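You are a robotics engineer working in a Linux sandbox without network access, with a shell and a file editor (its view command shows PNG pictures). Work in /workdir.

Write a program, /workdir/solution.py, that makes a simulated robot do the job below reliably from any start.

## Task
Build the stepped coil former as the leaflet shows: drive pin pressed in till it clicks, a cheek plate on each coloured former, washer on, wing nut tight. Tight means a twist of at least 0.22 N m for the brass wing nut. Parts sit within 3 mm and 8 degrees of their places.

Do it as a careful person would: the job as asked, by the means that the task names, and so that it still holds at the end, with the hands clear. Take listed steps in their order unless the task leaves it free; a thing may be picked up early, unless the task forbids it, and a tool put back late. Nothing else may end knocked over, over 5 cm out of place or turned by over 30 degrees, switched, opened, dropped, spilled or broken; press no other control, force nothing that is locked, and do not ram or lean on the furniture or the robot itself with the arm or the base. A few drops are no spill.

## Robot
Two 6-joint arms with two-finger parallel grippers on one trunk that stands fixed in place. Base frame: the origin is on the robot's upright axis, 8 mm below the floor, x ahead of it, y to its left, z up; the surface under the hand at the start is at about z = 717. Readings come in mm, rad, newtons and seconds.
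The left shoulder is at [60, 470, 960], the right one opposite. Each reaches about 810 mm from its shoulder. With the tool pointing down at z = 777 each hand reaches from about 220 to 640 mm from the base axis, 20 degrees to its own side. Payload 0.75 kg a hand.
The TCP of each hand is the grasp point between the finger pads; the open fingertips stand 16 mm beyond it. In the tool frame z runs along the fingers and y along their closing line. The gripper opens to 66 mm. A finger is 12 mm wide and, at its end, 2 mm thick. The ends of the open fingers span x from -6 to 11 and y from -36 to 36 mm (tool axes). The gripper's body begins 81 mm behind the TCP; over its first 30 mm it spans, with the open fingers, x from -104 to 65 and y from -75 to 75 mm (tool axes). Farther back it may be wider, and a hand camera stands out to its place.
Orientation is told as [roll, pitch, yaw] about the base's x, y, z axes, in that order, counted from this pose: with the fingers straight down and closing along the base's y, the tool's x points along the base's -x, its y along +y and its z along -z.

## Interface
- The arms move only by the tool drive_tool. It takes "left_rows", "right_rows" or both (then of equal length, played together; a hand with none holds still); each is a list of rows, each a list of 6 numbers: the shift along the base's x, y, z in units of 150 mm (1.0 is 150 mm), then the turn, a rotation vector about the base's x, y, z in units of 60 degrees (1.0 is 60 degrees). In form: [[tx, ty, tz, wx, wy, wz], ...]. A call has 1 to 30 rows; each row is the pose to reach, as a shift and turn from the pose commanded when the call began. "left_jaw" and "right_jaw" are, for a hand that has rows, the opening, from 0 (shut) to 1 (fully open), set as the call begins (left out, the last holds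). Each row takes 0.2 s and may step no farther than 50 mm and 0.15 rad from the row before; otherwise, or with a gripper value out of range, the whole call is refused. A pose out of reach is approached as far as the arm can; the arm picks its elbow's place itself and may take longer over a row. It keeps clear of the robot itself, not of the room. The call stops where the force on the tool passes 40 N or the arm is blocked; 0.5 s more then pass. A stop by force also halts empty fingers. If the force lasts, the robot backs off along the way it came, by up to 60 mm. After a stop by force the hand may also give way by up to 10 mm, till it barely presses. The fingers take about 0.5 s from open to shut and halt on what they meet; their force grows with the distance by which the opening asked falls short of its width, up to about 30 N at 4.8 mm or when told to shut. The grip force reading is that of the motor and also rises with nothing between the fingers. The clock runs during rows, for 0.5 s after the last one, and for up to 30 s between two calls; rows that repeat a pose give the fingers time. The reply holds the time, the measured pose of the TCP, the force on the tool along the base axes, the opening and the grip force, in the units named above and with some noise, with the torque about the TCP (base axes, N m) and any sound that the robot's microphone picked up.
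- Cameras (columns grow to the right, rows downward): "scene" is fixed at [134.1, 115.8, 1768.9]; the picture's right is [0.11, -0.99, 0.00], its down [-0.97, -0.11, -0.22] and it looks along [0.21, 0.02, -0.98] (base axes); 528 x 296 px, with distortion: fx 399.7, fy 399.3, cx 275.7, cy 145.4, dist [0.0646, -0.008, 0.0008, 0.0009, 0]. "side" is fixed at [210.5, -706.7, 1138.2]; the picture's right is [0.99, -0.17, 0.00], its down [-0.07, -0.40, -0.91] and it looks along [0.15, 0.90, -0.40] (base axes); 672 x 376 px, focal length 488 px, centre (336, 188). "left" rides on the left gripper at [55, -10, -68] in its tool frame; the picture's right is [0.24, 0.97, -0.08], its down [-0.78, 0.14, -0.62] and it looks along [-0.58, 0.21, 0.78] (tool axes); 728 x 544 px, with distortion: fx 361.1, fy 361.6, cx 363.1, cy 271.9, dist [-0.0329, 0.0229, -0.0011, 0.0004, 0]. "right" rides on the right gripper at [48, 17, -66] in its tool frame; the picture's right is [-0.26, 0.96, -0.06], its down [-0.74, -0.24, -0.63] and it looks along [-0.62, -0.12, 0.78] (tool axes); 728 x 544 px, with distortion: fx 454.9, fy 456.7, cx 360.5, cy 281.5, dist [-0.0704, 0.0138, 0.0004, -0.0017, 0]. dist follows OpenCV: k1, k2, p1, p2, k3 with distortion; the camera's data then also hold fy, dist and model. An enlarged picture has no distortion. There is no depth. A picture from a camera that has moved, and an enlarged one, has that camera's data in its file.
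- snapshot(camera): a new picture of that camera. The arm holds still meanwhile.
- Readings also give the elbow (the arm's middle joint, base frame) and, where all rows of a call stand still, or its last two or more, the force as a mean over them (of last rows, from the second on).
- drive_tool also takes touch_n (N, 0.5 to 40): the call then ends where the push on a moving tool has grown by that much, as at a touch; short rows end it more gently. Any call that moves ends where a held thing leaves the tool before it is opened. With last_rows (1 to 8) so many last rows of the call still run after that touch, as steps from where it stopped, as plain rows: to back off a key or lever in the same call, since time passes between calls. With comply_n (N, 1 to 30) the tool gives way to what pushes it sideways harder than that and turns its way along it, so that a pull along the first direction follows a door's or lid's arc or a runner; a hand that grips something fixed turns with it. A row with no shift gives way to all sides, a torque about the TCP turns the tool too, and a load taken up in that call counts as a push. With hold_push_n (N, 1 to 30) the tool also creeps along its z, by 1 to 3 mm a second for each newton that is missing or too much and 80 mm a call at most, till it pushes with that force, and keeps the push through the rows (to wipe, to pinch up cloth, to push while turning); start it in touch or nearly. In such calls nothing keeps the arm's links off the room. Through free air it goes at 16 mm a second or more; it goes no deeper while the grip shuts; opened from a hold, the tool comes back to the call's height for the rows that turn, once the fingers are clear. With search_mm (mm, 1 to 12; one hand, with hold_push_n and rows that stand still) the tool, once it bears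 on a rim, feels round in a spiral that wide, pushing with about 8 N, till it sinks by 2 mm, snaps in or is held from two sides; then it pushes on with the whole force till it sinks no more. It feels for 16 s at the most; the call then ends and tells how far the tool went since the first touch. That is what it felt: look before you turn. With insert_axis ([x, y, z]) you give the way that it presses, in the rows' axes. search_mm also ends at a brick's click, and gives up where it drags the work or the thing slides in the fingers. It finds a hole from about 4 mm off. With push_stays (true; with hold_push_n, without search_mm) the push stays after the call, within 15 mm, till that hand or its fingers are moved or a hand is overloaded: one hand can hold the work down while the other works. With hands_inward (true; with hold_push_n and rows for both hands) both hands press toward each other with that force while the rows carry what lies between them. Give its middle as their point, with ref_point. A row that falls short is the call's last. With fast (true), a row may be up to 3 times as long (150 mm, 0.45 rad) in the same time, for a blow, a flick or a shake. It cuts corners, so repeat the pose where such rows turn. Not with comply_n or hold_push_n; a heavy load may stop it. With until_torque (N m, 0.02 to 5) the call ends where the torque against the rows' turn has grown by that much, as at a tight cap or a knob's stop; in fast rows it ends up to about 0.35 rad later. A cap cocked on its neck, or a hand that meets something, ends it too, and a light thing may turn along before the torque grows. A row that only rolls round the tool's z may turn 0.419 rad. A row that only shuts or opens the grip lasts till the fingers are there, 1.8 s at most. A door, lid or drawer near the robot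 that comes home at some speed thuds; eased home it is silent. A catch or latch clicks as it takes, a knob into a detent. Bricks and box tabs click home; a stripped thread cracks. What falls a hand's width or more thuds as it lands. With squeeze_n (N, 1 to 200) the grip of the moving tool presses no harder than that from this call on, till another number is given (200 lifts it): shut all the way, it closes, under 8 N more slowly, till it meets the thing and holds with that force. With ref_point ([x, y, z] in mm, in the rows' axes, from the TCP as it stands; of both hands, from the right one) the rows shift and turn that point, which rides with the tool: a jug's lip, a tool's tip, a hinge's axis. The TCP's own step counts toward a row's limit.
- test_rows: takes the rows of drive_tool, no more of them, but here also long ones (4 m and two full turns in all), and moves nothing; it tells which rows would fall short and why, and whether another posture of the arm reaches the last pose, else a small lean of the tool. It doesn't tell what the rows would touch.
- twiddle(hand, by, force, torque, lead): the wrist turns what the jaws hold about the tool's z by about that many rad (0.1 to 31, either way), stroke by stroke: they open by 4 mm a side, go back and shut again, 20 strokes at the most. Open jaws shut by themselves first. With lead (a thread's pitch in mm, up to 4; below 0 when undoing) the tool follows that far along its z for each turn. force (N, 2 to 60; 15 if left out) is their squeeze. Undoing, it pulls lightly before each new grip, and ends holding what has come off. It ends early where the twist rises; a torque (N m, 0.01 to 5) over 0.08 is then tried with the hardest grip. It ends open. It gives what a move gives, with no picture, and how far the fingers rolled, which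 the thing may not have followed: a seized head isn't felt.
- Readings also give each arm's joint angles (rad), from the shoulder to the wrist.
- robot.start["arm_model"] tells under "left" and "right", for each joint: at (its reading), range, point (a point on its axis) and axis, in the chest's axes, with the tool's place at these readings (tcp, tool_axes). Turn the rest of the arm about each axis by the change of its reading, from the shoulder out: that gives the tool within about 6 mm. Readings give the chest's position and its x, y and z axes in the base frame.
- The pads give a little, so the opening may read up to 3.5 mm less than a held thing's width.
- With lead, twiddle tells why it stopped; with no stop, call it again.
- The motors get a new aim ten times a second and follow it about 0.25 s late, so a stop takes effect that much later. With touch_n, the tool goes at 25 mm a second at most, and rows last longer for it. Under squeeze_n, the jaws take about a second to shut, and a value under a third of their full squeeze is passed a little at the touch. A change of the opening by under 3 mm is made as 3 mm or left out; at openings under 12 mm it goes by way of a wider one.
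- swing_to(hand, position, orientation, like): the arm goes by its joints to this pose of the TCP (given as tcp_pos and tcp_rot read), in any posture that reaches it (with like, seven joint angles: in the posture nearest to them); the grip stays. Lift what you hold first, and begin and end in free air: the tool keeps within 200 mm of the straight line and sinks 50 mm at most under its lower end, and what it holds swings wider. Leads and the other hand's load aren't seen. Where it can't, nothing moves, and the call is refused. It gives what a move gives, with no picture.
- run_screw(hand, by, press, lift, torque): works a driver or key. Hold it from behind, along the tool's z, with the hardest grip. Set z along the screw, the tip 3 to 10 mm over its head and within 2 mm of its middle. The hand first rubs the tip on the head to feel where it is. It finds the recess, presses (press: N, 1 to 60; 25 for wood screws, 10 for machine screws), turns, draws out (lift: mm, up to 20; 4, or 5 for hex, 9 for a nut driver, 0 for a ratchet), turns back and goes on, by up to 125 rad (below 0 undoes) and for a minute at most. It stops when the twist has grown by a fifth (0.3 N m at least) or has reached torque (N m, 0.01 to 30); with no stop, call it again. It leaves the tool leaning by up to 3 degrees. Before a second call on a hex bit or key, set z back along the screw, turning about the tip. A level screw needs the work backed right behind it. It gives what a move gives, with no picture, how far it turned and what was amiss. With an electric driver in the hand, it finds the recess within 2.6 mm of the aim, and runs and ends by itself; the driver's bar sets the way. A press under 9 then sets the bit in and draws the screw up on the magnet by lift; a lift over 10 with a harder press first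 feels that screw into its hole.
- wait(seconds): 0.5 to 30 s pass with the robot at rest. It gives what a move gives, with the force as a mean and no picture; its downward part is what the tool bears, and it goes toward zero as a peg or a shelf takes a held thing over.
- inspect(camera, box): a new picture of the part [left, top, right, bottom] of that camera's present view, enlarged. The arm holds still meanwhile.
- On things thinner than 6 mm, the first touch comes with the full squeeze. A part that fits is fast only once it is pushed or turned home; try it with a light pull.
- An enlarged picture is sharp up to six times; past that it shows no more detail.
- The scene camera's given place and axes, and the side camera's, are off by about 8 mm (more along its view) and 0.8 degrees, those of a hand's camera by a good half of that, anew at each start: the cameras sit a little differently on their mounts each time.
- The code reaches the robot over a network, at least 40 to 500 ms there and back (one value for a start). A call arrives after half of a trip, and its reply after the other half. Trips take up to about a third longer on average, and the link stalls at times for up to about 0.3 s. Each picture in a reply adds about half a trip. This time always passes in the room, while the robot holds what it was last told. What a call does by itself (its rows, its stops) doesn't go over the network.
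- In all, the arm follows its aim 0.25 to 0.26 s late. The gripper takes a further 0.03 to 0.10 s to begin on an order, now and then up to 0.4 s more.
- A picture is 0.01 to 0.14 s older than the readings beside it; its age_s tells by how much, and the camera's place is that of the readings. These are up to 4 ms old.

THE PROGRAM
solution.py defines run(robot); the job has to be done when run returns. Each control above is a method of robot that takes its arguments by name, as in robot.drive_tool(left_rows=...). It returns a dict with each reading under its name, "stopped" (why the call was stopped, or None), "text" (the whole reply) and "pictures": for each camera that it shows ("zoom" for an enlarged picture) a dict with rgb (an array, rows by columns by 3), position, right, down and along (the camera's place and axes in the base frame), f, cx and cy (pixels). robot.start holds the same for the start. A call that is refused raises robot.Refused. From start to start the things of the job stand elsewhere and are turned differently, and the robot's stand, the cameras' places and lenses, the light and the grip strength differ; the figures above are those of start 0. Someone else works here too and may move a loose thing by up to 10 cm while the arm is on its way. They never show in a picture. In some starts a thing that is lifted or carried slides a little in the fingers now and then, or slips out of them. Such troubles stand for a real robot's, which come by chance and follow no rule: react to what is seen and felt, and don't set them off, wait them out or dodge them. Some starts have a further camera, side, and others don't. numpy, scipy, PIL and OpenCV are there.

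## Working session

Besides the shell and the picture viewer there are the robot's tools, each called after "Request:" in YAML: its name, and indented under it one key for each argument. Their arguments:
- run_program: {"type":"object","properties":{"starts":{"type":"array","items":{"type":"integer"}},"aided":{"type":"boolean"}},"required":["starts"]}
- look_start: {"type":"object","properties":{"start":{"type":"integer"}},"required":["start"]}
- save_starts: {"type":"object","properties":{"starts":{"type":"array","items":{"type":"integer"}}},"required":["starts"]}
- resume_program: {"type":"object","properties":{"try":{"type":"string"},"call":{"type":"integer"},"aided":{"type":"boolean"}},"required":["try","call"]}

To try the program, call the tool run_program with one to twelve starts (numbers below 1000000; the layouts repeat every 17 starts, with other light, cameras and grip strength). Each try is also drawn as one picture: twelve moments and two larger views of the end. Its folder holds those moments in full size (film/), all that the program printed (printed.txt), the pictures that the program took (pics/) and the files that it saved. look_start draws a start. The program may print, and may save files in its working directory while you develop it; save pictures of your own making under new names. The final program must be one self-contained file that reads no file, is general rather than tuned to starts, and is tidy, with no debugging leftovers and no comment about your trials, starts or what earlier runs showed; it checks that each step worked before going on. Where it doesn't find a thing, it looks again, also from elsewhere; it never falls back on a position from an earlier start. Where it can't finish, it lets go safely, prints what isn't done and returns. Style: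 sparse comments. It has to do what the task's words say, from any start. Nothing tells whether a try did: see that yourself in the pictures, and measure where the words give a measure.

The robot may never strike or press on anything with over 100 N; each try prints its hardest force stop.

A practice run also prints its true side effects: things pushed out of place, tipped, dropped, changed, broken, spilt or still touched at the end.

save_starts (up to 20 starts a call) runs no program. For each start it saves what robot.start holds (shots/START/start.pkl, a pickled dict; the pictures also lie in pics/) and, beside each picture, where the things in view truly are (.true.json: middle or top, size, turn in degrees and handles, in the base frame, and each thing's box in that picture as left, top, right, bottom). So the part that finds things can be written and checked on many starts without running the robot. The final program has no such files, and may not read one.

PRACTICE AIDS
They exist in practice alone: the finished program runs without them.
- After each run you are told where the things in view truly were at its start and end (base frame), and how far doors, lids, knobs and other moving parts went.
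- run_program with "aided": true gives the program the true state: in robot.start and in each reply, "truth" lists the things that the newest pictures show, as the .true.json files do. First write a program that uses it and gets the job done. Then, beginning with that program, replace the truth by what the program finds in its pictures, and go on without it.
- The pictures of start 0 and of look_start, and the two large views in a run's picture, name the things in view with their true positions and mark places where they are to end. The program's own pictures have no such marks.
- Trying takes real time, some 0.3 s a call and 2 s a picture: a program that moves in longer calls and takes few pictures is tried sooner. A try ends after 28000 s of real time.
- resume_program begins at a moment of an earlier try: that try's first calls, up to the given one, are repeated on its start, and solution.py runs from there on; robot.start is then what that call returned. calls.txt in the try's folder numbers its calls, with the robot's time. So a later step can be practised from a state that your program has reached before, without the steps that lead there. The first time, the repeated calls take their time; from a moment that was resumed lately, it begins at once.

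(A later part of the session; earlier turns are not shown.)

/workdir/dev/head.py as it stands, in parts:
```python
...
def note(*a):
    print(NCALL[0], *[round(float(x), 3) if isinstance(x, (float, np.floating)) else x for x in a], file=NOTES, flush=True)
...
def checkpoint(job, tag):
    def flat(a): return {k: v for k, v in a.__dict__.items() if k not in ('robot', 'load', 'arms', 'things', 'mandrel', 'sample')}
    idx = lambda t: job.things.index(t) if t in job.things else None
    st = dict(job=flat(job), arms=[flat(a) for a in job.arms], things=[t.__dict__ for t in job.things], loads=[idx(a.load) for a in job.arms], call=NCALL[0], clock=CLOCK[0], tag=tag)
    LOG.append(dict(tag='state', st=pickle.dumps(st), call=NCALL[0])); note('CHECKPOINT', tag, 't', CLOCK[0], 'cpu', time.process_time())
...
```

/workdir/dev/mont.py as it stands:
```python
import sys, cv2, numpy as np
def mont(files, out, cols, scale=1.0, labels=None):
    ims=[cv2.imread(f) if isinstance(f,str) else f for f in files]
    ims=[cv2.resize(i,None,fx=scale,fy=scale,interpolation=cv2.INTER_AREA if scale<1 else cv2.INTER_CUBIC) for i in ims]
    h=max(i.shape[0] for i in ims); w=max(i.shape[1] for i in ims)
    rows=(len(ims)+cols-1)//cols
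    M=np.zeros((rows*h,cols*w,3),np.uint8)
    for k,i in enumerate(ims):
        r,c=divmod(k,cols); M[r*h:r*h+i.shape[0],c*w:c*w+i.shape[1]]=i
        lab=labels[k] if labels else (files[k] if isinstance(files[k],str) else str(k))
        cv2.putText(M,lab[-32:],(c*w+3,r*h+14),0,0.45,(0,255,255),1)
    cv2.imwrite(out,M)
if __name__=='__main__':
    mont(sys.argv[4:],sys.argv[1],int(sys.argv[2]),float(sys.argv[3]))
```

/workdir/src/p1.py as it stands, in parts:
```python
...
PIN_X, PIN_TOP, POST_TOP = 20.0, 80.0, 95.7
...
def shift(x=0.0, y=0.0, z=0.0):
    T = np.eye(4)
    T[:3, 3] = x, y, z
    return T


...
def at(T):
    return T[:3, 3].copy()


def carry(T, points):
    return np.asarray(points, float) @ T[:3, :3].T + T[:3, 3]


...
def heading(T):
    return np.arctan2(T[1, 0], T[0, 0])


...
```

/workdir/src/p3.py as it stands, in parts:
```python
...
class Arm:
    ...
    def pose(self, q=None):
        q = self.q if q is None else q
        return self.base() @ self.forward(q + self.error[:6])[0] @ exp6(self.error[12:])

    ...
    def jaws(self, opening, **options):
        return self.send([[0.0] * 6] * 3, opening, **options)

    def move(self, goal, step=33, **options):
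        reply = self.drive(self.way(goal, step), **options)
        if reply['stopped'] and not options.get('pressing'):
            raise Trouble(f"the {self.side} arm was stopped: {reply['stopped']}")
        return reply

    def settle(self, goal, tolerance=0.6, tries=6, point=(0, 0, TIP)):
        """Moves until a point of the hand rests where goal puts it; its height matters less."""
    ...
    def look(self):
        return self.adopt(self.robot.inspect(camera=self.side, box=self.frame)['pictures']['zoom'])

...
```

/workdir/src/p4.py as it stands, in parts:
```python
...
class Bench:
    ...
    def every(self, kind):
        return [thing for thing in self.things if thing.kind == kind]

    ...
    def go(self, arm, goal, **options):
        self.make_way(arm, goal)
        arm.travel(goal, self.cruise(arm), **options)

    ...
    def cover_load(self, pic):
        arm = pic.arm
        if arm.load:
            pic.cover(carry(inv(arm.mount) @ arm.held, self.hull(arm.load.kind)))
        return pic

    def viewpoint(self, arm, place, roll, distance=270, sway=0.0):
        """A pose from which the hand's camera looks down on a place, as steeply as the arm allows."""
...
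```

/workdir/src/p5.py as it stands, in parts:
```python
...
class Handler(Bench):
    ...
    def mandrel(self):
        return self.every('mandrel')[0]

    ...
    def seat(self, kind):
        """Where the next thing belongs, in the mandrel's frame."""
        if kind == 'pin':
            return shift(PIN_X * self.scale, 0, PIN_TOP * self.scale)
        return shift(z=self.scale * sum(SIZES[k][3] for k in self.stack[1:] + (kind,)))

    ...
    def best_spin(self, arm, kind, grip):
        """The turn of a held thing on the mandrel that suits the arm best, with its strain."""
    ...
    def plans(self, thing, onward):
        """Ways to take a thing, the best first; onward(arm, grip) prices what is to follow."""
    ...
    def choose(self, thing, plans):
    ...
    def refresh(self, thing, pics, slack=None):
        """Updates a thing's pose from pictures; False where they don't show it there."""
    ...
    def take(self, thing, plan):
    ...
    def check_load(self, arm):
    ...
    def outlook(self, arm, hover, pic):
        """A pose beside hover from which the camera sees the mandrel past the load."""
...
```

```bash
cd /workdir && cat src/p5.py; cat dev/head.py; cat dev/build.py; cat dev/e3.py; cat dev/e1.py; cat dev/sh.py
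```

```text
# ---------------------------------------------------------------- handling

Plan = namedtuple('Plan', 'cost arm spin grip opening')
# Nominal width between the fingers, depth of the fingertips under the top, depth of the contact.
GRIPS = {**{kind: (SIZES[kind][1], 9.5, 5) for kind in FORMERS}, 'cheek': (56, 9, 2), 'washer': (30, 8, 1.5),
         'nut': (20, 9.5, 8), 'pin': (6, 22, 11)}


def hand_clearance(T, width, opening, obstacles):
    """Distance of obstacles from the hand at T while its fingers close from opening to width."""
    x, y, z = carry(inv(T), obstacles).T
    y, height = np.abs(y), TIP - z
    finger = [-6 - 0.2 * height - x, x - 11 - 0.15 * height, width / 2 - y, y - opening / 2 - 2 - 0.44 * height, -height]
    camera = [25 - x, x - 75, y - 40, 65 - height]
    rails = [-45 - x, x - 45, y - 75, 97 - height]
    bracket = [-104 - x, x - 65, y - 35, 97 - height]
    return min(np.max(part, 0).min() for part in (finger, camera, rails, bracket))


class Handler(Bench):
    """Picks things up and carries them."""

    @property
    def mandrel(self):
        return self.every('mandrel')[0]

    def obstacles(self, but):
        points = []
        for thing in self.things:
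            if thing is not but:
                own = self.shape(thing.kind).lines[:, :3]
                if thing.kind in ('pin', 'mandrel'):
                    tall = own[own[:, 2] > (-60 if thing.kind == 'pin' else 20)]
                    own = np.vstack([own] + [tall + [x, y, 6] for x, y in product((-9, 9), repeat=2)])
                points.append(carry(thing.pose, own))
        return np.vstack(points)

    def grip(self, kind, tilt=0.0, slide=0.0):
        """The hand's pose in the frame of a thing that it holds across its y."""
        _, depth, contact = np.array(GRIPS[kind]) * self.scale
        beyond = (depth - contact - 6 * abs(np.sin(tilt))) / np.cos(tilt)
        pad = 0.0 if kind == 'nut' and not tilt else PAD_X
        return shift(slide, 0, -contact) @ turn(y=tilt) @ DOWNWARD @ shift(-pad, 0, beyond - TIP)

    def spins(self, kind):
        count = 16 if kind in ('pin', 'washer') else 2
        return [turn(z=2 * PI * k / count) for k in range(count)]

    def seat(self, kind):
        """Where the next thing belongs, in the mandrel's frame."""
        if kind == 'pin':
            return shift(PIN_X * self.scale, 0, PIN_TOP * self.scale)
        return shift(z=self.scale * sum(SIZES[k][3] for k in self.stack[1:] + (kind,)))

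    def strain(self, arm, T, rise):
        return max(arm.strain(T), arm.strain(shift(z=max(rise, 0)) @ T))

    def best_spin(self, arm, kind, grip):
        """The turn of a held thing on the mandrel that suits the arm best, with its strain."""
        seat = self.mandrel.pose @ self.seat(kind)
        rise = 50 if kind == 'pin' else (POST_TOP + SIZES[kind][3]) * self.scale + 15 - self.seat(kind)[2, 3]
        choices = []
        for spin in self.spins('washer' if kind == 'nut' else kind):
            T = seat @ spin @ grip
            cost = self.strain(arm, T, rise)
            if kind == 'pin':
                post = carry(self.mandrel.pose, rod(0, 0, POST_TOP * self.scale, n=40)[:, :3])
                cost += max(9 - hand_clearance(T, 6, 12, post), 0) + (spin[0, 0] > 0)
            choices.append((cost, spin))
        return min(choices, key=lambda choice: choice[0])

    def plans(self, thing, onward):
        """Ways to take a thing, the best first; onward(arm, grip) prices what is to follow."""
        kind, obstacles, plans = thing.kind, self.obstacles(thing), []
        width = GRIPS[kind][0] * self.scale
        tilts = [0, 0.25, -0.25, 0.5, -0.5] + [0.75, -0.75] * (kind == 'pin')
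        for arm, tilt, slide in product(self.arms, tilts, (0, 10, -10) if kind in FORMERS else (0,)):
            grip = self.grip(kind, tilt, slide)
            price = 4 * abs(tilt) + abs(slide) / 12 + onward(arm, grip)
            for spin in self.spins(kind) if price < np.inf else ():
                T = thing.pose @ spin @ grip
                cost = price + self.strain(arm, T, max(self.cruise(arm) - T[2, 3], 60))
                for spare in (14, 9, 5) if cost < np.inf else ():
                    opening = min(width + spare, OPEN)
                    crowding = max(2 - hand_clearance(T, width, opening, obstacles), 0)
                    plans.append(Plan(cost + crowding / 2 + 5 / spare, arm, spin, grip, opening))
        return sorted(plans, key=lambda plan: plan.cost)

    def choose(self, thing, plans):
        refused = []
        for plan in plans:
            T = thing.pose @ plan.spin @ plan.grip
            if not any(arm is plan.arm and np.allclose(T, other) for arm, other in refused):
                self.make_way(plan.arm, T)
                if plan.arm.clear_of_robot(plan.arm.joints(T)):
                    note('plan', thing.kind, plan.cost, plan.arm.side, 'tilt', lean(plan.grip), plan.opening, len(refused))  #DEV
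                    return plan
                refused.append((plan.arm, T))
        return None

    def refresh(self, thing, pics, slack=None):
        """Updates a thing's pose from pictures; False where they don't show it there."""
        slack = slack or (3, 3, 1.5, *[0.002 if lean(thing.pose) < 0.03 else 0.03] * 2, 0.1)
        f = fit(pics, self.shape(thing.kind), thing.pose, slack, 2.5)
        note('refresh', thing.kind, f.quality, f.shown, gap6(f.pose, thing.pose) * [1, 1, 1, 57, 57, 57])  #DEV
        show(f'{thing.kind} {f.quality:.2f}', pics[-1], [(self.shape(thing.kind), f.pose)])  #DEV
        if f.quality > 0.5:
            thing.pose = f.pose
        return f.quality > 0.5

    def take(self, thing, plan):
        arm = plan.arm
        thing.pose = thing.pose @ plan.spin

        def above(height):
            return shift(z=height) @ thing.pose @ plan.grip

        self.go(arm, above(70), opening=OPEN)
        pics = [self.look(arm)]
        self.refresh(thing, pics)
        arm.move(above(34 if thing.kind == 'pin' else 26), 20)
        pics.append(self.look(arm))
        self.refresh(thing, pics)
        arm.jaws(plan.opening)
        arm.settle(above(27 if thing.kind == 'pin' else 15), 1.0, 3)
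        arm.move(above(0), 6)
        note('at grip', gap6(arm.pose(), above(0)))  #DEV
        arm.jaws(0)
        arm.load, arm.held = thing, inv(arm.pose()) @ thing.pose
        arm.held[1, 3] = 0
        note('width', arm.width, GRIPS[thing.kind][0] * self.scale)  #DEV
        arm.move(shift(z=35) @ arm.pose(), 12)
        return self.check_load(arm)

    def check_load(self, arm):
        pic, thing = self.look(arm), arm.load
        hand = arm.pose(pic.q)
        slack = (1.5, 0.5, 0.5, 0.02, 0.05, 0.01) if thing.kind == 'pin' else (3, 1, 3, 0.02, 0.1, 0.05)
        slides = product((0, 4, -4, 9, -9), (0, 4, -4), np.radians([0, 8, -8, 17, -17, 28, -28]))
        f = None
        for x, z, tilt in sorted(slides, key=lambda slide: norm(np.array(slide) / [4, 4, 0.17])):
            guess = hand @ shift(PAD_X + x, 0, TIP - 4 + z) @ turn(y=tilt) @ shift(-PAD_X, 0, 4 - TIP) @ arm.held
            g = fit([pic], self.shape(thing.kind), guess, slack, 2.5)
            if f is None or g.quality > f.quality + 0.02:
                f = g
            if f.quality > 0.9:
                break
        note('held', thing.kind, f.quality, f.shown, log6(inv(hand @ arm.held) @ f.pose) * [1, 1, 1, 57, 57, 57], 'w', arm.width)  #DEV
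        show(f'held {f.quality:.2f}', pic, [(self.shape(thing.kind), f.pose)])  #DEV
        arm.held = inv(hand) @ f.pose
        return pic

    def outlook(self, arm, hover, pic):
        """A pose beside hover from which the camera sees the mandrel past the load."""
        model, choices = self.shape('mandrel'), []
        aim = self.scale * np.array([[0, 0, POST_TOP]] + [[PIN_X, 0, 0]] * (not self.stack))
        key = Shape(model.lines[norm(model.lines[:, None, :3] - aim[-1:], axis=2).min(1) < 6], model.solids)
        for distance, angle in product((0.1, 20, 35, 50, 65, 80), np.arange(12) * PI / 6):
            T = shift(distance * np.cos(angle), distance * np.sin(angle)) @ hover
            C = inv(T @ arm.mount) @ self.mandrel.pose
            choices.append((distance / 150 - visible(pic, model, C)[1] - 0.5 * visible(pic, key, C)[1], T))
        return next(T for _, T in sorted(choices, key=lambda choice: choice[0]) if arm.joints(T) is not None)


import pickle, os, sys, time, traceback
np.set_printoptions(precision=2, suppress=True, linewidth=220)
LOG = []; NCALL = [0]; NOTES = open('notes.txt', 'w'); CLOCK = [0]
def note(*a):
    print(NCALL[0], *[round(float(x), 3) if isinstance(x, (float, np.floating)) else x for x in a], file=NOTES, flush=True)
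def log(tag, **k):
    if 'reply' in k: k['reply'] = {a: b for a, b in k['reply'].items() if a not in ('pictures', 'truth')}
    LOG.append(dict(tag=tag, call=NCALL[0], **k))
def show(tag, pic, items):
    im = pic.rgb[..., ::-1].astype(np.uint8).copy()
    for M, T in items:
        C = inv(pic.cam) @ T; L, _ = visible(pic, M, C)
        if len(L):
            for u in project(pic, L, C)[1]: cv2.circle(im, tuple(int(v) for v in np.round(u * 16)), 18, (255, 0, 255), -1, cv2.LINE_AA, 4)
    LOG.append(dict(tag='show', name=tag, call=NCALL[0], jpg=cv2.imencode('.jpg', im, [1, 80])[1], cam=pic.cam, poses=[T for _, T in items]))
class Spy:
    def __init__(self, robot): self._r = robot; self.start = robot.start; self.Refused = robot.Refused
    def __getattr__(self, name):
        f = getattr(self._r, name)
        def call(**k):
            NCALL[0] += 1; r = f(**k); CLOCK[0] = r.get('clock', CLOCK[0])
            if r.get('stopped'): note('STOPPED', r['stopped'])
            for key in r:
                if 'sound' in key or 'hear' in key: note('SOUND', r[key])
            return r
        return call
def checkpoint(job, tag):
    def flat(a): return {k: v for k, v in a.__dict__.items() if k not in ('robot', 'load', 'arms', 'things', 'mandrel', 'sample')}
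    idx = lambda t: job.things.index(t) if t in job.things else None
    st = dict(job=flat(job), arms=[flat(a) for a in job.arms], things=[t.__dict__ for t in job.things], loads=[idx(a.load) for a in job.arms], call=NCALL[0], clock=CLOCK[0], tag=tag)
    LOG.append(dict(tag='state', st=pickle.dumps(st), call=NCALL[0])); note('CHECKPOINT', tag, 't', CLOCK[0], 'cpu', time.process_time())
def restore(robot, cls):
    run_, call = open('/workdir/resume.txt').read().split()
    st = pickle.loads([e for e in pickle.load(open(f'/workdir/runs/{run_}/log.pkl', 'rb')) if e['tag'] == 'state' and e['call'] == int(call)][-1]['st'])
    job = cls.__new__(cls); job.__dict__.update(st['job']); job.robot = robot; NCALL[0] = st['call']
    job.things = [Thing.__new__(Thing) for _ in st['things']]; job.arms = [Arm.__new__(Arm) for _ in st['arms']]
    for t, d in zip(job.things, st['things']): t.__dict__.update(d)
    for a, d, k in zip(job.arms, st['arms'], st['loads']): a.moves_here = 0; a.__dict__.update(d); a.robot = robot; a.load = None if k is None else job.things[k]
    return job
def run(robot):
    robot = Spy(robot)
    try:
        main(restore(robot, Job) if robot.start.get('clock', 1) > 0 else Job(robot))
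    except Exception:
        note(traceback.format_exc()); print(traceback.format_exc()[-600:])
    finally:
        note('END t', CLOCK[0], 'cpu', time.process_time()); pickle.dump(LOG, open('log.pkl', 'wb'))
import sys,glob,re
src=''.join(open(f).read() for f in sorted(glob.glob('/workdir/src/p[1-9].py')))
if sys.argv[1]=='final':
    src=''.join(l for l in src.splitlines(True) if '#DEV' not in l)
else:
    src+=open('/workdir/dev/head.py').read()+open(f'/workdir/dev/{sys.argv[1]}.py').read()
    if len(sys.argv)>2: open('/workdir/resume.txt','w').write(' '.join(sys.argv[2:]))
open('/workdir/solution.py','w').write(src); compile(src,'s','exec'); print(len(src.splitlines()),'lines')
Job=Handler
def main(j):
    thing=j.every('blue')[0]; kind=thing.kind; s=j.scale
    plan=j.choose(thing,j.plans(thing,lambda a,g:j.best_spin(a,kind,g)[0])); arm=plan.arm
    pic=j.cover_load(j.take(thing,plan)); spin=j.best_spin(arm,kind,inv(arm.held))[1]
    def hand(h,x=0,y=0): return shift(x,y)@j.mandrel.pose@shift(z=(POST_TOP+12)*s+h)@spin@inv(arm.held)
    T=j.outlook(arm,hand(15),pic); note('outlook',at(inv(hand(15))@T)); j.go(arm,T); j.refresh(j.mandrel,[j.cover_load(j.check_load(arm))])
    arm.move(hand(12)); checkpoint(j,'hover')
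    for off in [(0,0),(0,0),(0,0),(1,0),(0,1),(-1,0),(0,-1),(2,0),(0,2),(-2,0),(0,-2),(3,0),(0,3),(0,0)]:
        arm.move(hand(5,*off)); arm.settle(hand(2.5,*off),0.7,4)
        r=arm.move(hand(-7,*off),2,pressing=True); note('TRY',off,gap6(arm.pose(),hand(0))[:3],arm.force)
        if off in((3,0),(0,3),(2,0)): h=arm.held; j.check_load(arm); arm.held=h
        if off==(0,0) and NCALL[0]>130: break
        arm.move(hand(6,*off),5,pressing=True)
    for z in (-20,-40,-60,-80,-90):
        if gap6(arm.pose(),hand(0))[2]<-4: r=arm.move(hand(z),5,pressing=True); note('DOWN',z,gap6(arm.pose(),hand(0))[:3],arm.force)
    j.check_load(arm); arm.jaws(60); arm.move(hand(30)); j.stack=('pin','blue'); arm.load=None; j.refresh(j.mandrel,[j.look(arm)])
Job=Bench
def main(j):
    j.survey(); checkpoint(j,'survey')
    m=j.every('mandrel')[0]
    for arm in j.arms[::-1]:
        T=shift(350,60*arm.out,j.table+165)@turn(z=-arm.out)@DOWNWARD
        j.go(arm,T); rng=np.random.default_rng(1)
        for k in range(6):
            arm.move(shift(*rng.normal(0,20,2),15)@T); arm.settle(T,0.4,8); arm.move(shift(z=-6)@T,3); note('down',gap6(arm.pose(),T)[:3])
import sys,pickle,cv2,re
from mont import mont
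L=[e for e in pickle.load(open(f'/workdir/runs/{sys.argv[1]}/log.pkl','rb')) if e['tag']=='show']
a,b=map(int,sys.argv[2].split('-')); pat=sys.argv[3] if len(sys.argv)>3 else ''
L=[e for e in L if a<=e['call']<=b and re.search(pat,e['name'])]; print(len(L)); L=L[:20]
cols=1 if len(L)<2 else 2 if len(L)<5 else 3 if len(L)<10 else 4 if len(L)<13 else 5
mont([cv2.imdecode(e['jpg'],1) for e in L],'/workdir/v/m1.png',cols,min(1,1400/728/cols),[f"{e['call']} {e['name']}" for e in L])
```

View /workdir/start0/pics/000_side.png

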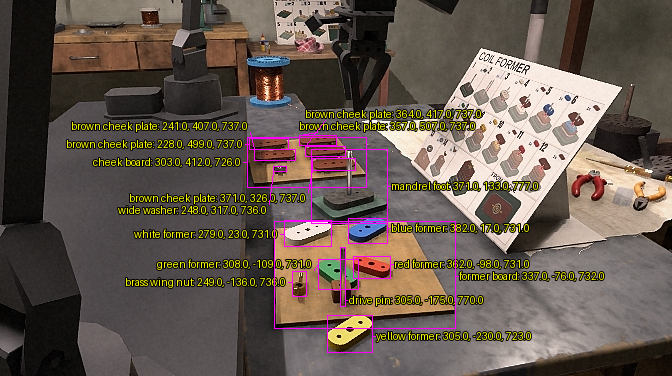

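View /workdir/start0/pics/000_scene.png

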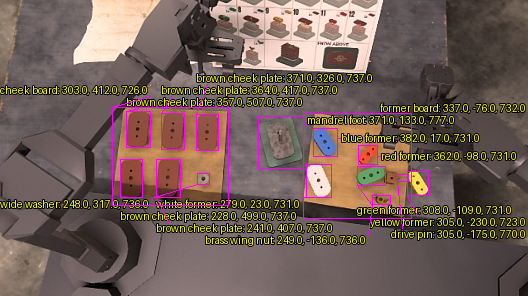

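```bash
cd /workdir && ls runs runs/008_start6 runs/011* && cat runs/008_start6/notes.txt | tail -30 && cat runs/011*/notes.txt | tail -60; cat dev/lib.py; cat shots/0/pics/*scene*.true.json 2>/dev/null | head -c 3000; ls shots/0
```

```text
runs:
002_start0
003_start0
004_start0
004_start5
005_start0
006_start0
007_start1
007_start13
007_start14
007_start2
007_start6
007_start8
008_start0
008_start5
008_start6
009_start6
010_start6
011_start6

runs/008_start6:
calls.txt
film
film.png
log.pkl
notes.txt
pics
printed.txt
solution.py

runs/011_start6:
calls.txt
film
film.png
log.pkl
notes.txt
pics
printed.txt
solution.py
129    settle [ 0.79  1.19 -0.24]
131 down [ 0.15 -1.59 -2.09]
132    settle [ 10.13 -10.83 -15.85]
133    settle [-0.14 -3.3   1.2 ]
134    settle [ 1.9   1.89 -0.16]
135    settle [-1.74  1.06  0.18]
136    settle [1.23 0.85 0.18]
137    settle [-0.78 -1.22  0.44]
138    settle [ 2.08 -0.21  0.42]
139    settle [-1.11  0.44 -0.83]
141 down [ 1.15 -0.59 -3.56]
142    settle [ -7.36  -8.45 -12.11]
143    settle [ 0.83  1.6  -1.64]
144    settle [-1.35  0.38 -1.25]
145    settle [-0.48  0.65 -0.43]
146    settle [0.38 0.42 0.16]
147    settle [ 0.14 -0.57  0.33]
148    settle [ 0.14 -0.57  0.33]
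149    settle [-0.59  1.08  0.29]
151 down [-0.34 -0.88 -5.26]
152    settle [ -2.11 -11.19 -13.71]
153    settle [ 2.08 -1.91  1.22]
154    settle [ 0.42 -1.05  0.83]
155    settle [0.25 1.   0.77]
156    settle [-0.55 -1.06  0.85]
157    settle [1.54 0.9  0.64]
158    settle [-1.19 -1.36 -0.15]
159    settle [-0.82  1.54 -1.59]
161 down [ 0.45 -0.29 -4.86]
161 END t 325.6 cpu 35.425
69    settle [ 0.41 -0.01 -0.38]
70 TRY (0, 0) [ 0.14  0.33 -6.13] [1.  0.7 2.3]
72    settle [-0.9  -0.39 -0.44]
73    settle [ 0.27 -0.22  1.24]
74 TRY (0, 0) [-0.34 -0.58 -5.87] [-1.3 -4.2  0.5]
76    settle [-0.27 -0.63 -3.03]
77    settle [-0.35  0.52 -0.36]
78 TRY (0, 0) [-0.15 -0.58 -6.16] [-1.1 -3.4  2.6]
80    settle [ 0.36 -1.23 -5.75]
81    settle [-0.22 -0.45 -0.84]
82 TRY (1, 0) [ 0.45 -0.38 -8.06] [1.1 2.7 1.4]
84    settle [ 0.32 -0.17 -0.87]
85 TRY (0, 1) [ 0.14 -0.37 -7.94] [-1.8 -1.7  0.9]
87    settle [ 0.8   0.35 -2.41]
88    settle [0.97 0.91 2.22]
89    settle [-0.03  0.34 -1.18]
90 TRY (-1, 0) [-0.15 -0.48 -5.7 ] [-2.2 -1.6  1.7]
92    settle [-0.65 -0.41 -1.65]
93    settle [ 0.69 -0.7   1.36]
94    settle [ 0.93 -0.17 -0.96]
95    settle [-0.18  1.1   1.03]
97 TRY (0, -1) [-0.26 -0.57 -5.09] [-0.2  1.5  1.2]
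99    settle [-0.64  0.26 -3.73]
100    settle [-0.61  0.26 -0.2 ]
101 TRY (2, 0) [2.54 0.71 0.27] [1.6 1.5 9.4]
102 held blue 0.982 0.894 [-0.   -0.01  0.    0.04  0.01 -0.06] w 39.0
104    settle [ 0.08 -0.14 -3.96]
105    settle [-0.28 -0.84 -1.2 ]
106    settle [ 0.17 -0.06  0.  ]
107 TRY (0, 2) [ 0.19  2.7  -0.04] [ 2.   3.7 12.1]
109    settle [ 0.11  0.   -0.15]
110 TRY (-2, 0) [-1.31  0.8  -0.1 ] [0.8 2.1 8.6]
112    settle [-0.39  1.1  -1.97]
113    settle [ 0.35 -0.02  1.86]
114    settle [-0.06 -0.94 -4.33]
115    settle [-0.45 -0.48 -1.01]
117 TRY (0, -2) [-0.04 -0.48 -5.22] [-0.4  3.5  2.6]
119    settle [ 1.13  0.8  -1.58]
120    settle [-0.37  0.87  0.34]
121    settle [ 0.71 -0.66 -0.95]
122    settle [-0.07 -0.57  2.49]
124 TRY (3, 0) [ 3.33  0.51 -0.  ] [-2.7 -5.   8.8]
125 held blue 0.982 0.894 [-0.   -0.01  0.1   0.01 -0.2  -0.07] w 39.0
127    settle [ 0.28 -0.78 -3.36]
128    settle [0.15 0.94 1.11]
129    settle [-0.49  0.24 -0.37]
130 TRY (0, 3) [ 0.89  3.7  -0.08] [-0.8 -1.3  8. ]
131 held blue 0.982 0.894 [-0.01  0.    0.11  0.07 -0.19 -0.05] w 39.0
133    settle [ 0.67 -0.92 -0.23]
134    settle [-0.31  0.71  0.23]
135    settle [-0.41 -0.3  -1.14]
136 TRY (0, 0) [ 0.25  0.03 -6.29] [2.  1.  2.2]
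137 DOWN -20 [  0.04  -0.45 -18.81] [0.3 1.  2. ]
138 DOWN -40 [ -0.07  -0.41 -37.52] [1.1 0.8 1.7]
139 DOWN -60 [  0.53   0.42 -56.73] [-1.8 -3.6  0.8]
140 DOWN -80 [  0.4    0.28 -76.34] [-1.  -1.4  1.2]
141 DOWN -90 [  0.9    0.29 -85.07] [-0.7 -1.4  3. ]
142 held blue 0.773 0.894 [-0.01 -0.01  0.11  0.04 -0.28 -0.11] w 39.0
145 refresh mandrel 0.954 0.912 [ 0.62  0.42  0.13  0.04 -0.04 -0.3 ]
145 END t 295.3 cpu 4.917
import sys,pickle,glob,time,os
for f in sorted(glob.glob('/workdir/src/p[1-9].py')): exec(compile(open(f).read(),f,'exec'))
from mont import mont
np.set_printoptions(precision=2,suppress=True,linewidth=200)
def draw(pic,items,im=None):
    im=pic.rgb[...,::-1].astype(np.uint8).copy() if im is None else im
    e=cv2.morphologyEx(pic.clear,cv2.MORPH_GRADIENT,np.ones((2,2)))>0; im[e]=(255,255,0)
    for M,T in items:
        C=inv(pic.cam)@T; L,_=visible(pic,M,C)
        if len(L):
          for u in project(pic,L,C)[1]: cv2.circle(im,tuple(int(v) for v in np.round(u*16)),20,(255,0,255),-1,cv2.LINE_AA,4)
    return im
KIND={'mandrel':'mandrel','brown':'cheek','wide':'washer','drive':'pin','brass':'nut',**{k:k for k in FORMERS}}
def truth(tr,s=0.96):
    out=[]
    for t in tr:
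        k=KIND.get(t['name'].split()[0])
        if k:
            z=t['foot_top_z'][0]+SIZES[k][3]*s if k in('mandrel','nut') else t['centre'][2]+SIZES[k][3]*s/2
            out.append((k,shift(*t['centre'][:2],z)@turn(z=np.radians(t['yaw'])),t.get('tilt')))
    return out
def tscale(tr):
    v=[t['size'][0]/130 for t in tr if t['name'].startswith('mandrel')]+[t['size'][0]/100 for t in tr if t['name'].startswith('brown')][:1]+[t['size'][0]/SIZES[t['name'].split()[0]][0] for t in tr if t['name'].endswith('former')]
    return float(np.mean(v))
def note(*a): print(*a)
def log(*a,**k): pass
def show(*a): pass
{"time_s": 0.0, "things": [{"name": "mandrel foot", "centre": [371.0, 133.0, 777.0], "size": [124.0, 95.0, 120.0], "yaw": 21.0, "tilt": 0, "foot_top_z": [717.0, 837.0], "box": [258, 116, 303, 168]}, {"name": "white former", "centre": [279.0, 23.0, 731.0], "size": [84.0, 44.0, 11.0], "yaw": -151.0, "tilt": 0, "foot_top_z": [725.0, 737.0], "box": [306, 164, 331, 197]}, {"name": "brown cheek plate", "centre": [357.0, 507.0, 737.0], "size": [95.0, 53.0, 4.0], "yaw": 4.0, "tilt": 0, "foot_top_z": [735.0, 739.0], "box": [126, 111, 150, 147]}, {"name": "blue former", "centre": [382.0, 17.0, 731.0], "size": [77.0, 39.0, 11.0], "yaw": -143.0, "tilt": 0, "foot_top_z": [725.0, 737.0], "box": [313, 128, 337, 156]}, {"name": "brown cheek plate", "centre": [364.0, 417.0, 737.0], "size": [95.0, 53.0, 4.0], "yaw": 4.0, "tilt": 0, "foot_top_z": [735.0, 739.0], "box": [161, 113, 184, 149]}, {"name": "green former", "centre": [308.0, -109.0, 731.0], "size": [71.0, 34.0, 11.0], "yaw": -61.0, "tilt": 0, "foot_top_z": [725.0, 737.0], "box": [357, 166, 385, 185]}, {"name": "brown cheek plate", "centre": [371.0, 326.0, 737.0], "size": [95.0, 53.0, 4.0], "yaw": 4.0, "tilt": 0, "foot_top_z": [735.0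, 739.0], "box": [196, 114, 218, 150]}, {"name": "yellow former", "centre": [305.0, -230.0, 723.0], "size": [64.0, 30.0, 11.0], "yaw": -146.0, "tilt": 0, "foot_top_z": [717.0, 729.0], "box": [407, 171, 428, 195]}, {"name": "brown cheek plate", "centre": [228.0, 499.0, 737.0], "size": [95.0, 53.0, 4.0], "yaw": 12.0, "tilt": 0, "foot_top_z": [735.0, 739.0], "box": [120, 159, 142, 197]}, {"name": "red former", "centre": [362.0, -98.0, 731.0], "size": [57.0, 25.0, 11.0], "yaw": 142.0, "tilt": 0, "foot_top_z": [725.0, 737.0], "box": [358, 145, 377, 164]}, {"name": "brown cheek plate", "centre": [241.0, 407.0, 737.0], "size": [95.0, 53.0, 4.0], "yaw": -176.0, "tilt": 0, "foot_top_z": [735.0, 739.0], "box": [156, 159, 180, 197]}, {"name": "wide washer", "centre": [248.0, 317.0, 736.0], "size": [29.0, 29.0, 3.0], "yaw": 92.0, "tilt": 0, "foot_top_z": [735.0, 738.0], "box": [197, 173, 209, 184]}, {"name": "drive pin", "centre": [305.0, -175.0, 770.0], "size": [6.0, 6.0, 90.0], "yaw": 123.0, "tilt": 0, "foot_top_z": [725.0, 815.0], "box": [397, 174, 408, 181]}, {"name": "brass wing nut", "centre": [249.0, -136.0, 736.0], "size": [48.0, 20.0, 21.0], "yaw": 75.0, "tilt": 0, "foot_top_z": [725.0, 746.0], "box": [372, 195, 390, 204]}, {"name": "former board", "centre": [337.0, -76.0, 732.0], "size": [258.0, 238.0, 29.0], "yaw": -92.0, "tilt": 0, "foot_top_z": [717.0, 746.0], "box": [303, 113, 411, 218]}, {"name": "cheek board", "centre": [303.0, 412.0, 726.0], "size": [278.0, 249.0, 17.0], "yaw": -86.0, "tilt": 0, "foot_top_z": [717.0, 735.0], "box": [112, 107, 228, 205]}]}pics
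start.pkl
```

```bash
cd /workdir && cat > dev/e4.py <<'EOF'
Job=Handler
def main(j):
    thing=j.every('pin')[0]; kind=thing.kind; s=j.scale
    plan=j.choose(thing,j.plans(thing,lambda a,g:j.best_spin(a,kind,g)[0])); arm=plan.arm
    pic=j.cover_load(j.take(thing,plan)); spin=j.best_spin(arm,kind,inv(arm.held))[1]; note('spin',heading(spin))
    def hand(h,x=0,y=0): return shift(x,y)@j.mandrel.pose@shift(PIN_X*s,0,94*s+h)@spin@inv(arm.held)
    tip=carry(arm.held,[0,0,-94*s])
    T=j.outlook(arm,hand(110),pic); note('outlook',at(inv(hand(110))@T)); j.go(arm,T); pics=[j.cover_load(j.check_load(arm))]; j.refresh(j.mandrel,pics)
    arm.move(hand(12),15); pics.append(j.cover_load(j.check_load(arm))); j.refresh(j.mandrel,pics); checkpoint(j,'hover')
    def where(): return carry(inv(j.mandrel.pose)@arm.pose()@arm.held,[0,0,-94*s])-[PIN_X*s,0,0]
    for off in [(0,0),(0,0),(1,0),(0,1),(-1,0),(0,-1),(2,0),(0,2),(-2,0),(0,-2),(0,0),(0,0),(0,0)]:
        arm.move(hand(5,*off)); arm.settle(hand(2.5,*off),0.6,5,tip); a=where()
        r=arm.move(hand(-6,*off),2,pressing=True); note('TRY',off,a,where(),arm.force)
        if off in((2,0),(0,-2)): h=arm.held; j.check_load(arm); arm.held=h
        if off==(0,0) and NCALL[0]>100 and where()[2]<-2: break
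        arm.move(hand(6,*off),5,pressing=True)
    checkpoint(j,'started')
    for z in (-10,-15,-20,-25,-30,-35,-40):
        r=arm.move(hand(z),2,pressing=True); note('DOWN',z,where(),arm.force,r['text'][-200:])
    note(r['text'])
    j.check_load(arm); arm.move(shift(z=2)@arm.pose(),5,pressing=True); arm.jaws(20); arm.move(hand(40)); arm.jaws(66); arm.load=None
    pic=j.look(arm); j.refresh(j.mandrel,[pic]); thing.pose=j.mandrel.pose@j.seat('pin'); j.refresh(thing,[pic],(0.3,0.3,8,0.002,0.002,0.01))
EOF
python3 dev/build.py e4 008_start6 46
```

```text
1061 lines
```

Request:
resume_program:
  try: "008_start6"
  call: 46

```text
start 6: the program ran to its end; ended at 326 s after 108 calls; force stops 0; side effects: none; picture: runs/012_start6/film.png
truly, at the start (base frame, mm): mandrel foot middle [357.0, 19.0, 771.0], turned -92.0 degrees; white former middle [299.0, -100.0, 724.0], turned 89.0 degrees; brown cheek plate middle [360.0, 350.0, 728.0], turned -1.0 degrees; blue former middle [382.0, -117.0, 724.0], turned -115.0 degrees; brown cheek plate middle [358.0, 256.0, 728.0], turned -1.0 degrees; green former middle [258.0, -235.0, 724.0], turned -119.0 degrees; brown cheek plate middle [357.0, 162.0, 728.0], turned -1.0 degrees; yellow former middle [267.0, -380.0, 721.0], turned -90.0 degrees; brown cheek plate middle [240.0, 349.0, 728.0], turned -14.0 degrees; red former middle [341.0, -245.0, 724.0], turned -161.0 degrees; brown cheek plate middle [240.0, 261.0, 728.0], turned 175.0 degrees; wide washer middle [236.0, 163.0, 727.0], turned -92.0 degrees; drive pin middle [235.0, -319.0, 764.0], turned 154.0 degrees; brass wing nut middle [352.0, -182.0, 729.0], turned -27.0 degrees; former board middle [302.0, -231.0, 725.0],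 turned -98.0 degrees; coil former leaflet middle [650.0, -46.0, 844.0], turned -91.0 degrees
truly, at the end (base frame, mm): mandrel foot middle [357.0, 19.0, 771.0], turned -92.0 degrees; white former middle [299.0, -100.0, 724.0], turned 89.0 degrees; brown cheek plate middle [360.0, 350.0, 728.0], turned -1.0 degrees; blue former middle [382.0, -117.0, 724.0], turned -115.0 degrees; brown cheek plate middle [358.0, 256.0, 728.0], turned -1.0 degrees; green former middle [258.0, -235.0, 724.0], turned -119.0 degrees; brown cheek plate middle [357.0, 162.0, 728.0], turned -1.0 degrees; yellow former middle [267.0, -380.0, 721.0], turned -90.0 degrees; brown cheek plate middle [240.0, 349.0, 728.0], turned -14.0 degrees; red former middle [341.0, -245.0, 724.0], turned -161.0 degrees; brown cheek plate middle [240.0, 261.0, 728.0], turned 175.0 degrees; wide washer middle [236.0, 163.0, 727.0], turned -92.0 degrees; drive pin middle [269.0, 7.0, 713.0], turned 27.0 degrees; brass wing nut middle [352.0, -182.0, 729.0], turned -27.0 degrees; former board middle [302.0, -231.0, 725.0], turned -98.0 degrees; coil former leaflet middle [650.0, -46.0, 844.0], turned -91.0 degrees
```

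```bash
cd /workdir && grep -v settle runs/012_start6/notes.txt | cut -c1-420; cd dev; python3 sh.py 012_start6 47-300
```

```text
47 plan pin 2.513 right tilt 0.25 19.875 0
49 refresh pin 0.9 1.0 [-1.96  0.6  -0.68  0.02 -0.    0.2 ]
51 refresh pin 0.881 1.0 [ 0.58 -0.17  1.25 -0.    0.    0.55]
54 at grip [-0.14  0.26  0.66  0.    0.    0.  ]
55 width 4.4 5.875
57 held pin 0.826 0.575 [ 0.96 -0.35  0.32  0.3   0.25 -0.  ] w 4.4
57 spin 3.142
57 outlook [ 16.3  -10.81  -4.2 ]
61 held pin 0.957 0.588 [ 0.13 -0.18 -0.05 -0.14  0.27  0.  ] w 4.4
61 refresh mandrel 0.985 0.677 [ 0.28 -0.15  0.29 -0.02 -0.    0.01]
63 held pin 0.979 0.588 [ 0.03 -0.06  0.11  0.06 -0.24  0.  ] w 4.4
63 refresh mandrel 0.979 0.672 [ 0.04 -0.17  0.15 -0.01 -0.03 -0.01]
63 CHECKPOINT hover t 155.8 cpu 3.78
66 TRY (0, 0) [0.28 0.46 2.77] [-0.92  0.56 -1.17] [-3.3 -5.6  6. ]
71 TRY (0, 0) [ 0.25 -0.21  3.01] [-1.64 -0.94 -4.32] [0.7 1.  2.6]
76 TRY (1, 0) [0.3  0.77 2.5 ] [-1.88 -0.35 -4.62] [0.4 1.2 2.6]
80 TRY (0, 1) [-1.01 -0.43  3.19] [-0.56 -0.18 -4.9 ] [-0.9 -0.9  3.5]
86 TRY (-1, 0) [ 0.14 -0.8   2.87] [ 0.18 -0.33 -4.11] [0.2 0.4 2.3]
94 TRY (0, -1) [ 2.06 -0.33  2.1 ] [ 1.01 -0.2  -4.  ] [-0.7 -0.7  1.7]
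102 TRY (2, 0) [-0.4   1.36  2.93] [-4.1   2.87 -1.49] [0.8 1.7 8. ]
103 held pin 1.0 0.613 [-0.24 -0.14  0.08  0.59 -0.18  0.  ] w 4.6
111 TRY (0, 2) [-0.77 -0.73  1.2 ] [-3.87  1.72 -1.4 ] [-3.3 -5.8  3.4]
116 TRY (-2, 0) [ 0.46 -1.99  2.1 ] [-1.58 -1.46 -1.37] [-0.1  0.4  6.5]
120 TRY (0, -2) [ 2.11 -0.06  3.  ] [ 0.01  1.06 -1.61] [ 0.5 -0.1  5.2]
121 held pin 0.938 0.6 [0.34 0.09 0.32 0.22 2.89 0.  ] w 4.6
127 TRY (0, 0) [-0.32  0.34  3.07] [-1.71 -0.17 -1.74] [-0.7 -0.7  6.1]
135 TRY (0, 0) [ 1.43 -0.4   0.92] [-1.12 -0.34 -1.74] [-3.  -2.9  5.4]
139 TRY (0, 0) [-0.09 -0.3   2.97] [-1.32  0.02 -1.65] [-4.1 -6.9  5.6]
140 CHECKPOINT started t 279.8 cpu 4.781
141 DOWN -10 [-5.94 -1.08 -2.08] [1.9 3.2 8.9] bow: [192.9, -270.9, 1150.0]
right joints allow a turn about the tool's z of: [3.665, -2.443]
chest position: [-0.2, -0.2, 960.1]
chest axes: [[1.0, 0.0, 0.0001], [0.0, 1.0, 0.0], [-0.0001, 0.0, 1.0]]
142 DOWN -15 [-8.58 -0.84 -2.56] [-1.   0.7 12.2] bow: [192.8, -269.8, 1150.0]
right joints allow a turn about the tool's z of: [3.491, -2.443]
chest position: [-0.3, -0.2, 960.1]
chest axes: [[1.0, 0.0, 0.0002], [0.0, 1.0, 0.0], [-0.0002, 0.0, 1.0]]
143 DOWN -20 [-10.08  -0.27  -2.42] [-3.  -5.3 15.1] 93.1, -271.0, 1150.0]
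right joints allow a turn about the tool's z of: [3.665, -2.443]
chest position: [-0.3, -0.2, 960.1]
chest axes: [[1.0, 0.0, 0.0002], [0.0, 1.0, 0.0001], [-0.0002, -0.0001, 1.0]]
144 DOWN -25 [-11.09   0.9   -2.75] [-4.3 -3.5 18.5] 93.1, -271.0, 1150.0]
right joints allow a turn about the tool's z of: [3.665, -2.443]
chest position: [-0.4, -0.3, 960.1]
chest axes: [[1.0, 0.0, 0.0003], [0.0, 1.0, 0.0001], [-0.0003, -0.0001, 1.0]]
145 DOWN -30 [-11.2    1.26  -2.96] [-6.5 -9.3 25.7] 93.1, -271.0, 1150.0]
right joints allow a turn about the tool's z of: [3.665, -2.443]
chest position: [-0.5, -0.4, 960.1]
chest axes: [[1.0, 0.0, 0.0005], [0.0, 1.0, 0.0002], [-0.0005, -0.0002, 1.0]]
146 DOWN -35 [-11.44   1.14  -3.04] [-10.5 -15.7  27. ] 93.1, -271.0, 1150.0]
right joints allow a turn about the tool's z of: [3.665, -2.443]
chest position: [-0.5, -0.4, 960.1]
chest axes: [[1.0, 0.0, 0.0005], [0.0, 1.0, 0.0003], [-0.0005, -0.0003, 1.0]]
148 DOWN -40 [-10.79   1.23 -16.94] [-3.1 -3.8 22.1] 95.0, -267.0, 1143.9]
right joints allow a turn about the tool's z of: [3.665, -2.443]
chest position: [-0.4, -0.4, 960.1]
chest axes: [[1.0, 0.0, 0.0004], [0.0, 1.0, 0.0002], [-0.0004, -0.0002, 1.0]]
148 clock: 316.8
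left_tcp_pos: [316.1, 486.7, 989.0]
left_tcp_rot: [-0.03, -0.031, 0.017]
left_force: [0.8, 0.2, -0.4]
left_ft_torque: [-0.03, -0.1, 0.07]
left_width: 65.9
left_grasp_force: 0.1
left_joint angles: [-0.089, -0.326, 0.0, 2.149, 0.033, 1.29, -0.082]
left_elbow: [20.1, 466.0, 1262.8]
right_tcp_pos: [354.5, 15.3, 812.0]
right_tcp_rot: [-0.038, -0.322, 1.48]
right_force: [-3.1, -3.8, 22.1]
right_ft_torque: [-0.36, 0.27, 0.02]
right_width: 4.6
right_grasp_force: 33.5
right_joint angles: [0.984, 0.73, 0.0, 1.337, 0.168, 0.78, -0.593]
right_elbow: [195.0, -267.0, 1143.9]
right joints allow a turn about the tool's z of: [3.665, -2.443]
chest position: [-0.4, -0.4, 960.1]
chest axes: [[1.0, 0.0, 0.0004], [0.0, 1.0, 0.0002], [-0.0004, -0.0002, 1.0]]
149 held pin 0.771 0.6 [ 1.59  0.46  3.74 -0.47 10.32 -0.  ] w 4.6
154 refresh mandrel 0.94 0.574 [ 0.29  0.09 -0.53  0.09 -0.02  0.04]
154 refresh pin 0.21 0.775 [-0.02  0.01 -0.4  -0.   -0.01 -0.  ]
154 END t 325.2 cpu 6.649
12
```

View /workdir/v/m1.png

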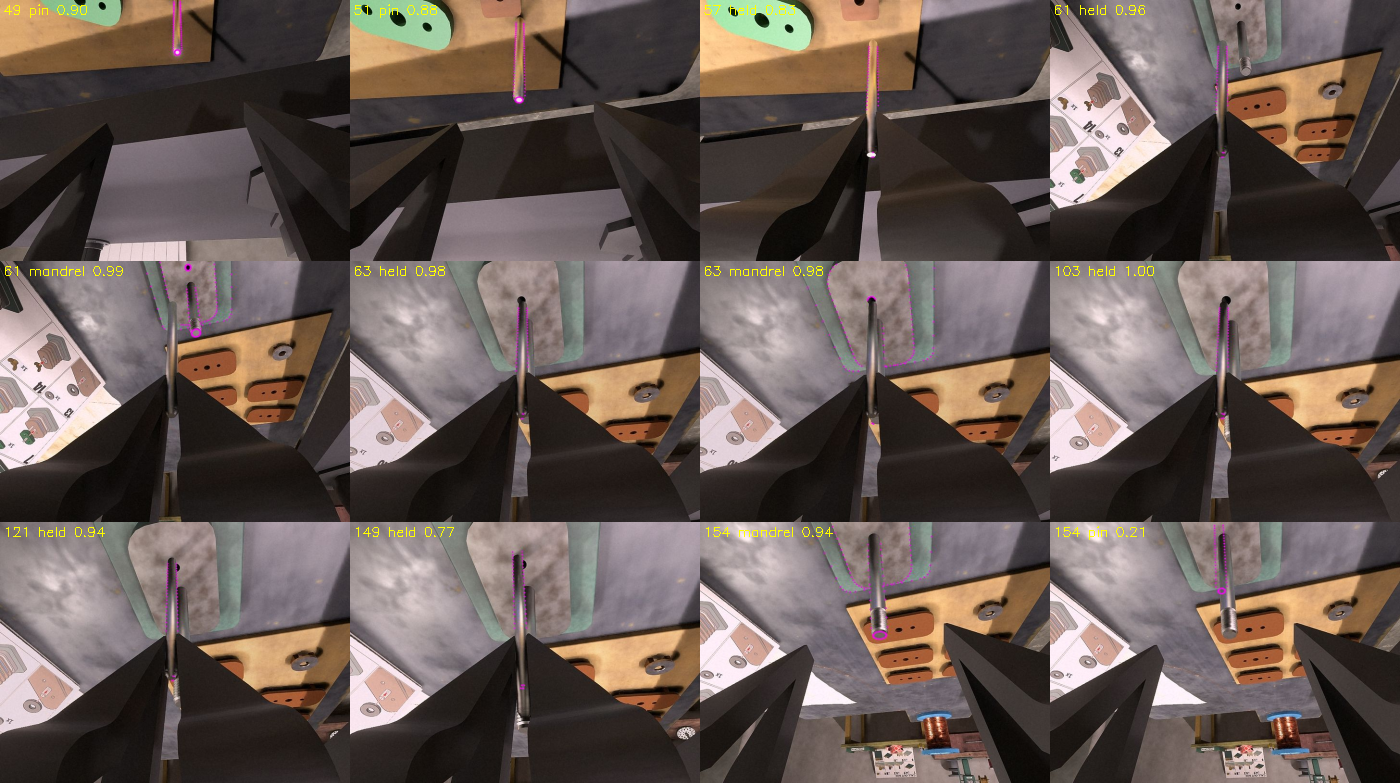

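```bash
cd /workdir && cat > dev/e5.py <<'EOF'
Job=Handler
def extra(r): return [l for l in r['text'].splitlines() if not l.startswith(('left_','right_','chest','clock','right joints','left joints'))]
def main(j):
    thing=j.every('pin')[0]; kind=thing.kind; s=j.scale; arm=j.arms[1]
    spin=j.best_spin(arm,kind,inv(arm.held))[1]; note('spin',heading(spin))
    def hand(h,x=0,y=0): return shift(x,y)@j.mandrel.pose@shift(PIN_X*s,0,94*s+h)@spin@inv(arm.held)
    tip=carry(arm.held,[0,0,-94*s])
    def where(): return carry(inv(j.mandrel.pose)@arm.pose()@arm.held,[0,0,-94*s])-[PIN_X*s,0,0]
    def top(): return carry(inv(j.mandrel.pose)@arm.pose()@arm.held,[0,0,0])-[PIN_X*s,0,0]
    for k in range(6):
        arm.move(hand(5)); arm.settle(hand(2,),0.6,5,tip); a=where()
        r=arm.move(hand(-7),2,pressing=True); note('TRY',a,where(),arm.force)
        if where()[2]<-3: break
        arm.move(hand(6),5,pressing=True); j.check_load(arm)
    checkpoint(j,'started')
    for z in (-10,-14,-18,-22,-26,-30,-34,-38):
        r=arm.move(hand(z),2,pressing=True); note('DOWN',z,where(),top(),arm.force,extra(r))
    j.check_load(arm); arm.move(shift(z=2)@arm.pose(),5,pressing=True); note(where(),arm.force); arm.jaws(20); arm.move(hand(40)); arm.jaws(66); arm.load=None
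    j.stack=('pin',); pics=[j.look(arm)]
    for roll in (0,1.2):
        j.go(arm,j.viewpoint(arm,at(j.mandrel.pose),roll,270)); pics.append(j.look(arm))
    j.refresh(j.mandrel,pics)
    for dz in (0,4,8):
        thing.pose=shift(z=dz)@j.mandrel.pose@j.seat('pin'); j.refresh(thing,pics,(0.3,0.3,8,0.002,0.002,0.01)); note(at(inv(j.mandrel.pose)@thing.pose)/s)
    checkpoint(j,'pinned')
EOF
python3 dev/build.py e5 012_start6 63
```

```text
1064 lines
```

Request:
resume_program:
  try: "012_start6"
  call: 63

```text
start 6: the program ran to its end; ended at 222 s after 29 calls; force stops 0; side effects: none; picture: runs/013_start6/film.png
truly, at the start (base frame, mm): mandrel foot middle [357.0, 19.0, 771.0], turned -92.0 degrees; white former middle [299.0, -100.0, 724.0], turned 89.0 degrees; brown cheek plate middle [360.0, 350.0, 728.0], turned -1.0 degrees; blue former middle [382.0, -117.0, 724.0], turned -115.0 degrees; brown cheek plate middle [358.0, 256.0, 728.0], turned -1.0 degrees; green former middle [258.0, -235.0, 724.0], turned -119.0 degrees; brown cheek plate middle [357.0, 162.0, 728.0], turned -1.0 degrees; yellow former middle [267.0, -380.0, 721.0], turned -90.0 degrees; brown cheek plate middle [240.0, 349.0, 728.0], turned -14.0 degrees; red former middle [341.0, -245.0, 724.0], turned -161.0 degrees; brown cheek plate middle [240.0, 261.0, 728.0], turned 175.0 degrees; wide washer middle [236.0, 163.0, 727.0], turned -92.0 degrees; drive pin middle [235.0, -319.0, 764.0], turned 154.0 degrees; brass wing nut middle [352.0, -182.0, 729.0], turned -27.0 degrees; former board middle [302.0, -231.0, 725.0], turned -98.0 degrees; coil former leaflet middle [650.0, -46.0, 844.0], turned -91.0 degrees
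truly, at the end (base frame, mm): mandrel foot middle [357.0, 19.0, 771.0], turned -92.0 degrees; white former middle [299.0, -100.0, 724.0], turned 89.0 degrees; brown cheek plate middle [360.0, 350.0, 728.0], turned -1.0 degrees; blue former middle [382.0, -117.0, 724.0], turned -115.0 degrees; brown cheek plate middle [358.0, 256.0, 728.0], turned -1.0 degrees; green former middle [258.0, -235.0, 724.0], turned -119.0 degrees; brown cheek plate middle [357.0, 162.0, 728.0], turned -1.0 degrees; yellow former middle [267.0, -380.0, 721.0], turned -90.0 degrees; brown cheek plate middle [240.0, 349.0, 728.0], turned -14.0 degrees; red former middle [341.0, -245.0, 724.0], turned -161.0 degrees; brown cheek plate middle [240.0, 261.0, 728.0], turned 175.0 degrees; wide washer middle [236.0, 163.0, 727.0], turned -92.0 degrees; drive pin middle [356.0, 3.0, 776.0], turned 71.0 degrees; brass wing nut middle [352.0, -182.0, 729.0], turned -27.0 degrees; former board middle [302.0, -231.0, 725.0], turned -98.0 degrees; cheek board middle [298.0, 257.0, 718.0], turned -91.0 degrees
```

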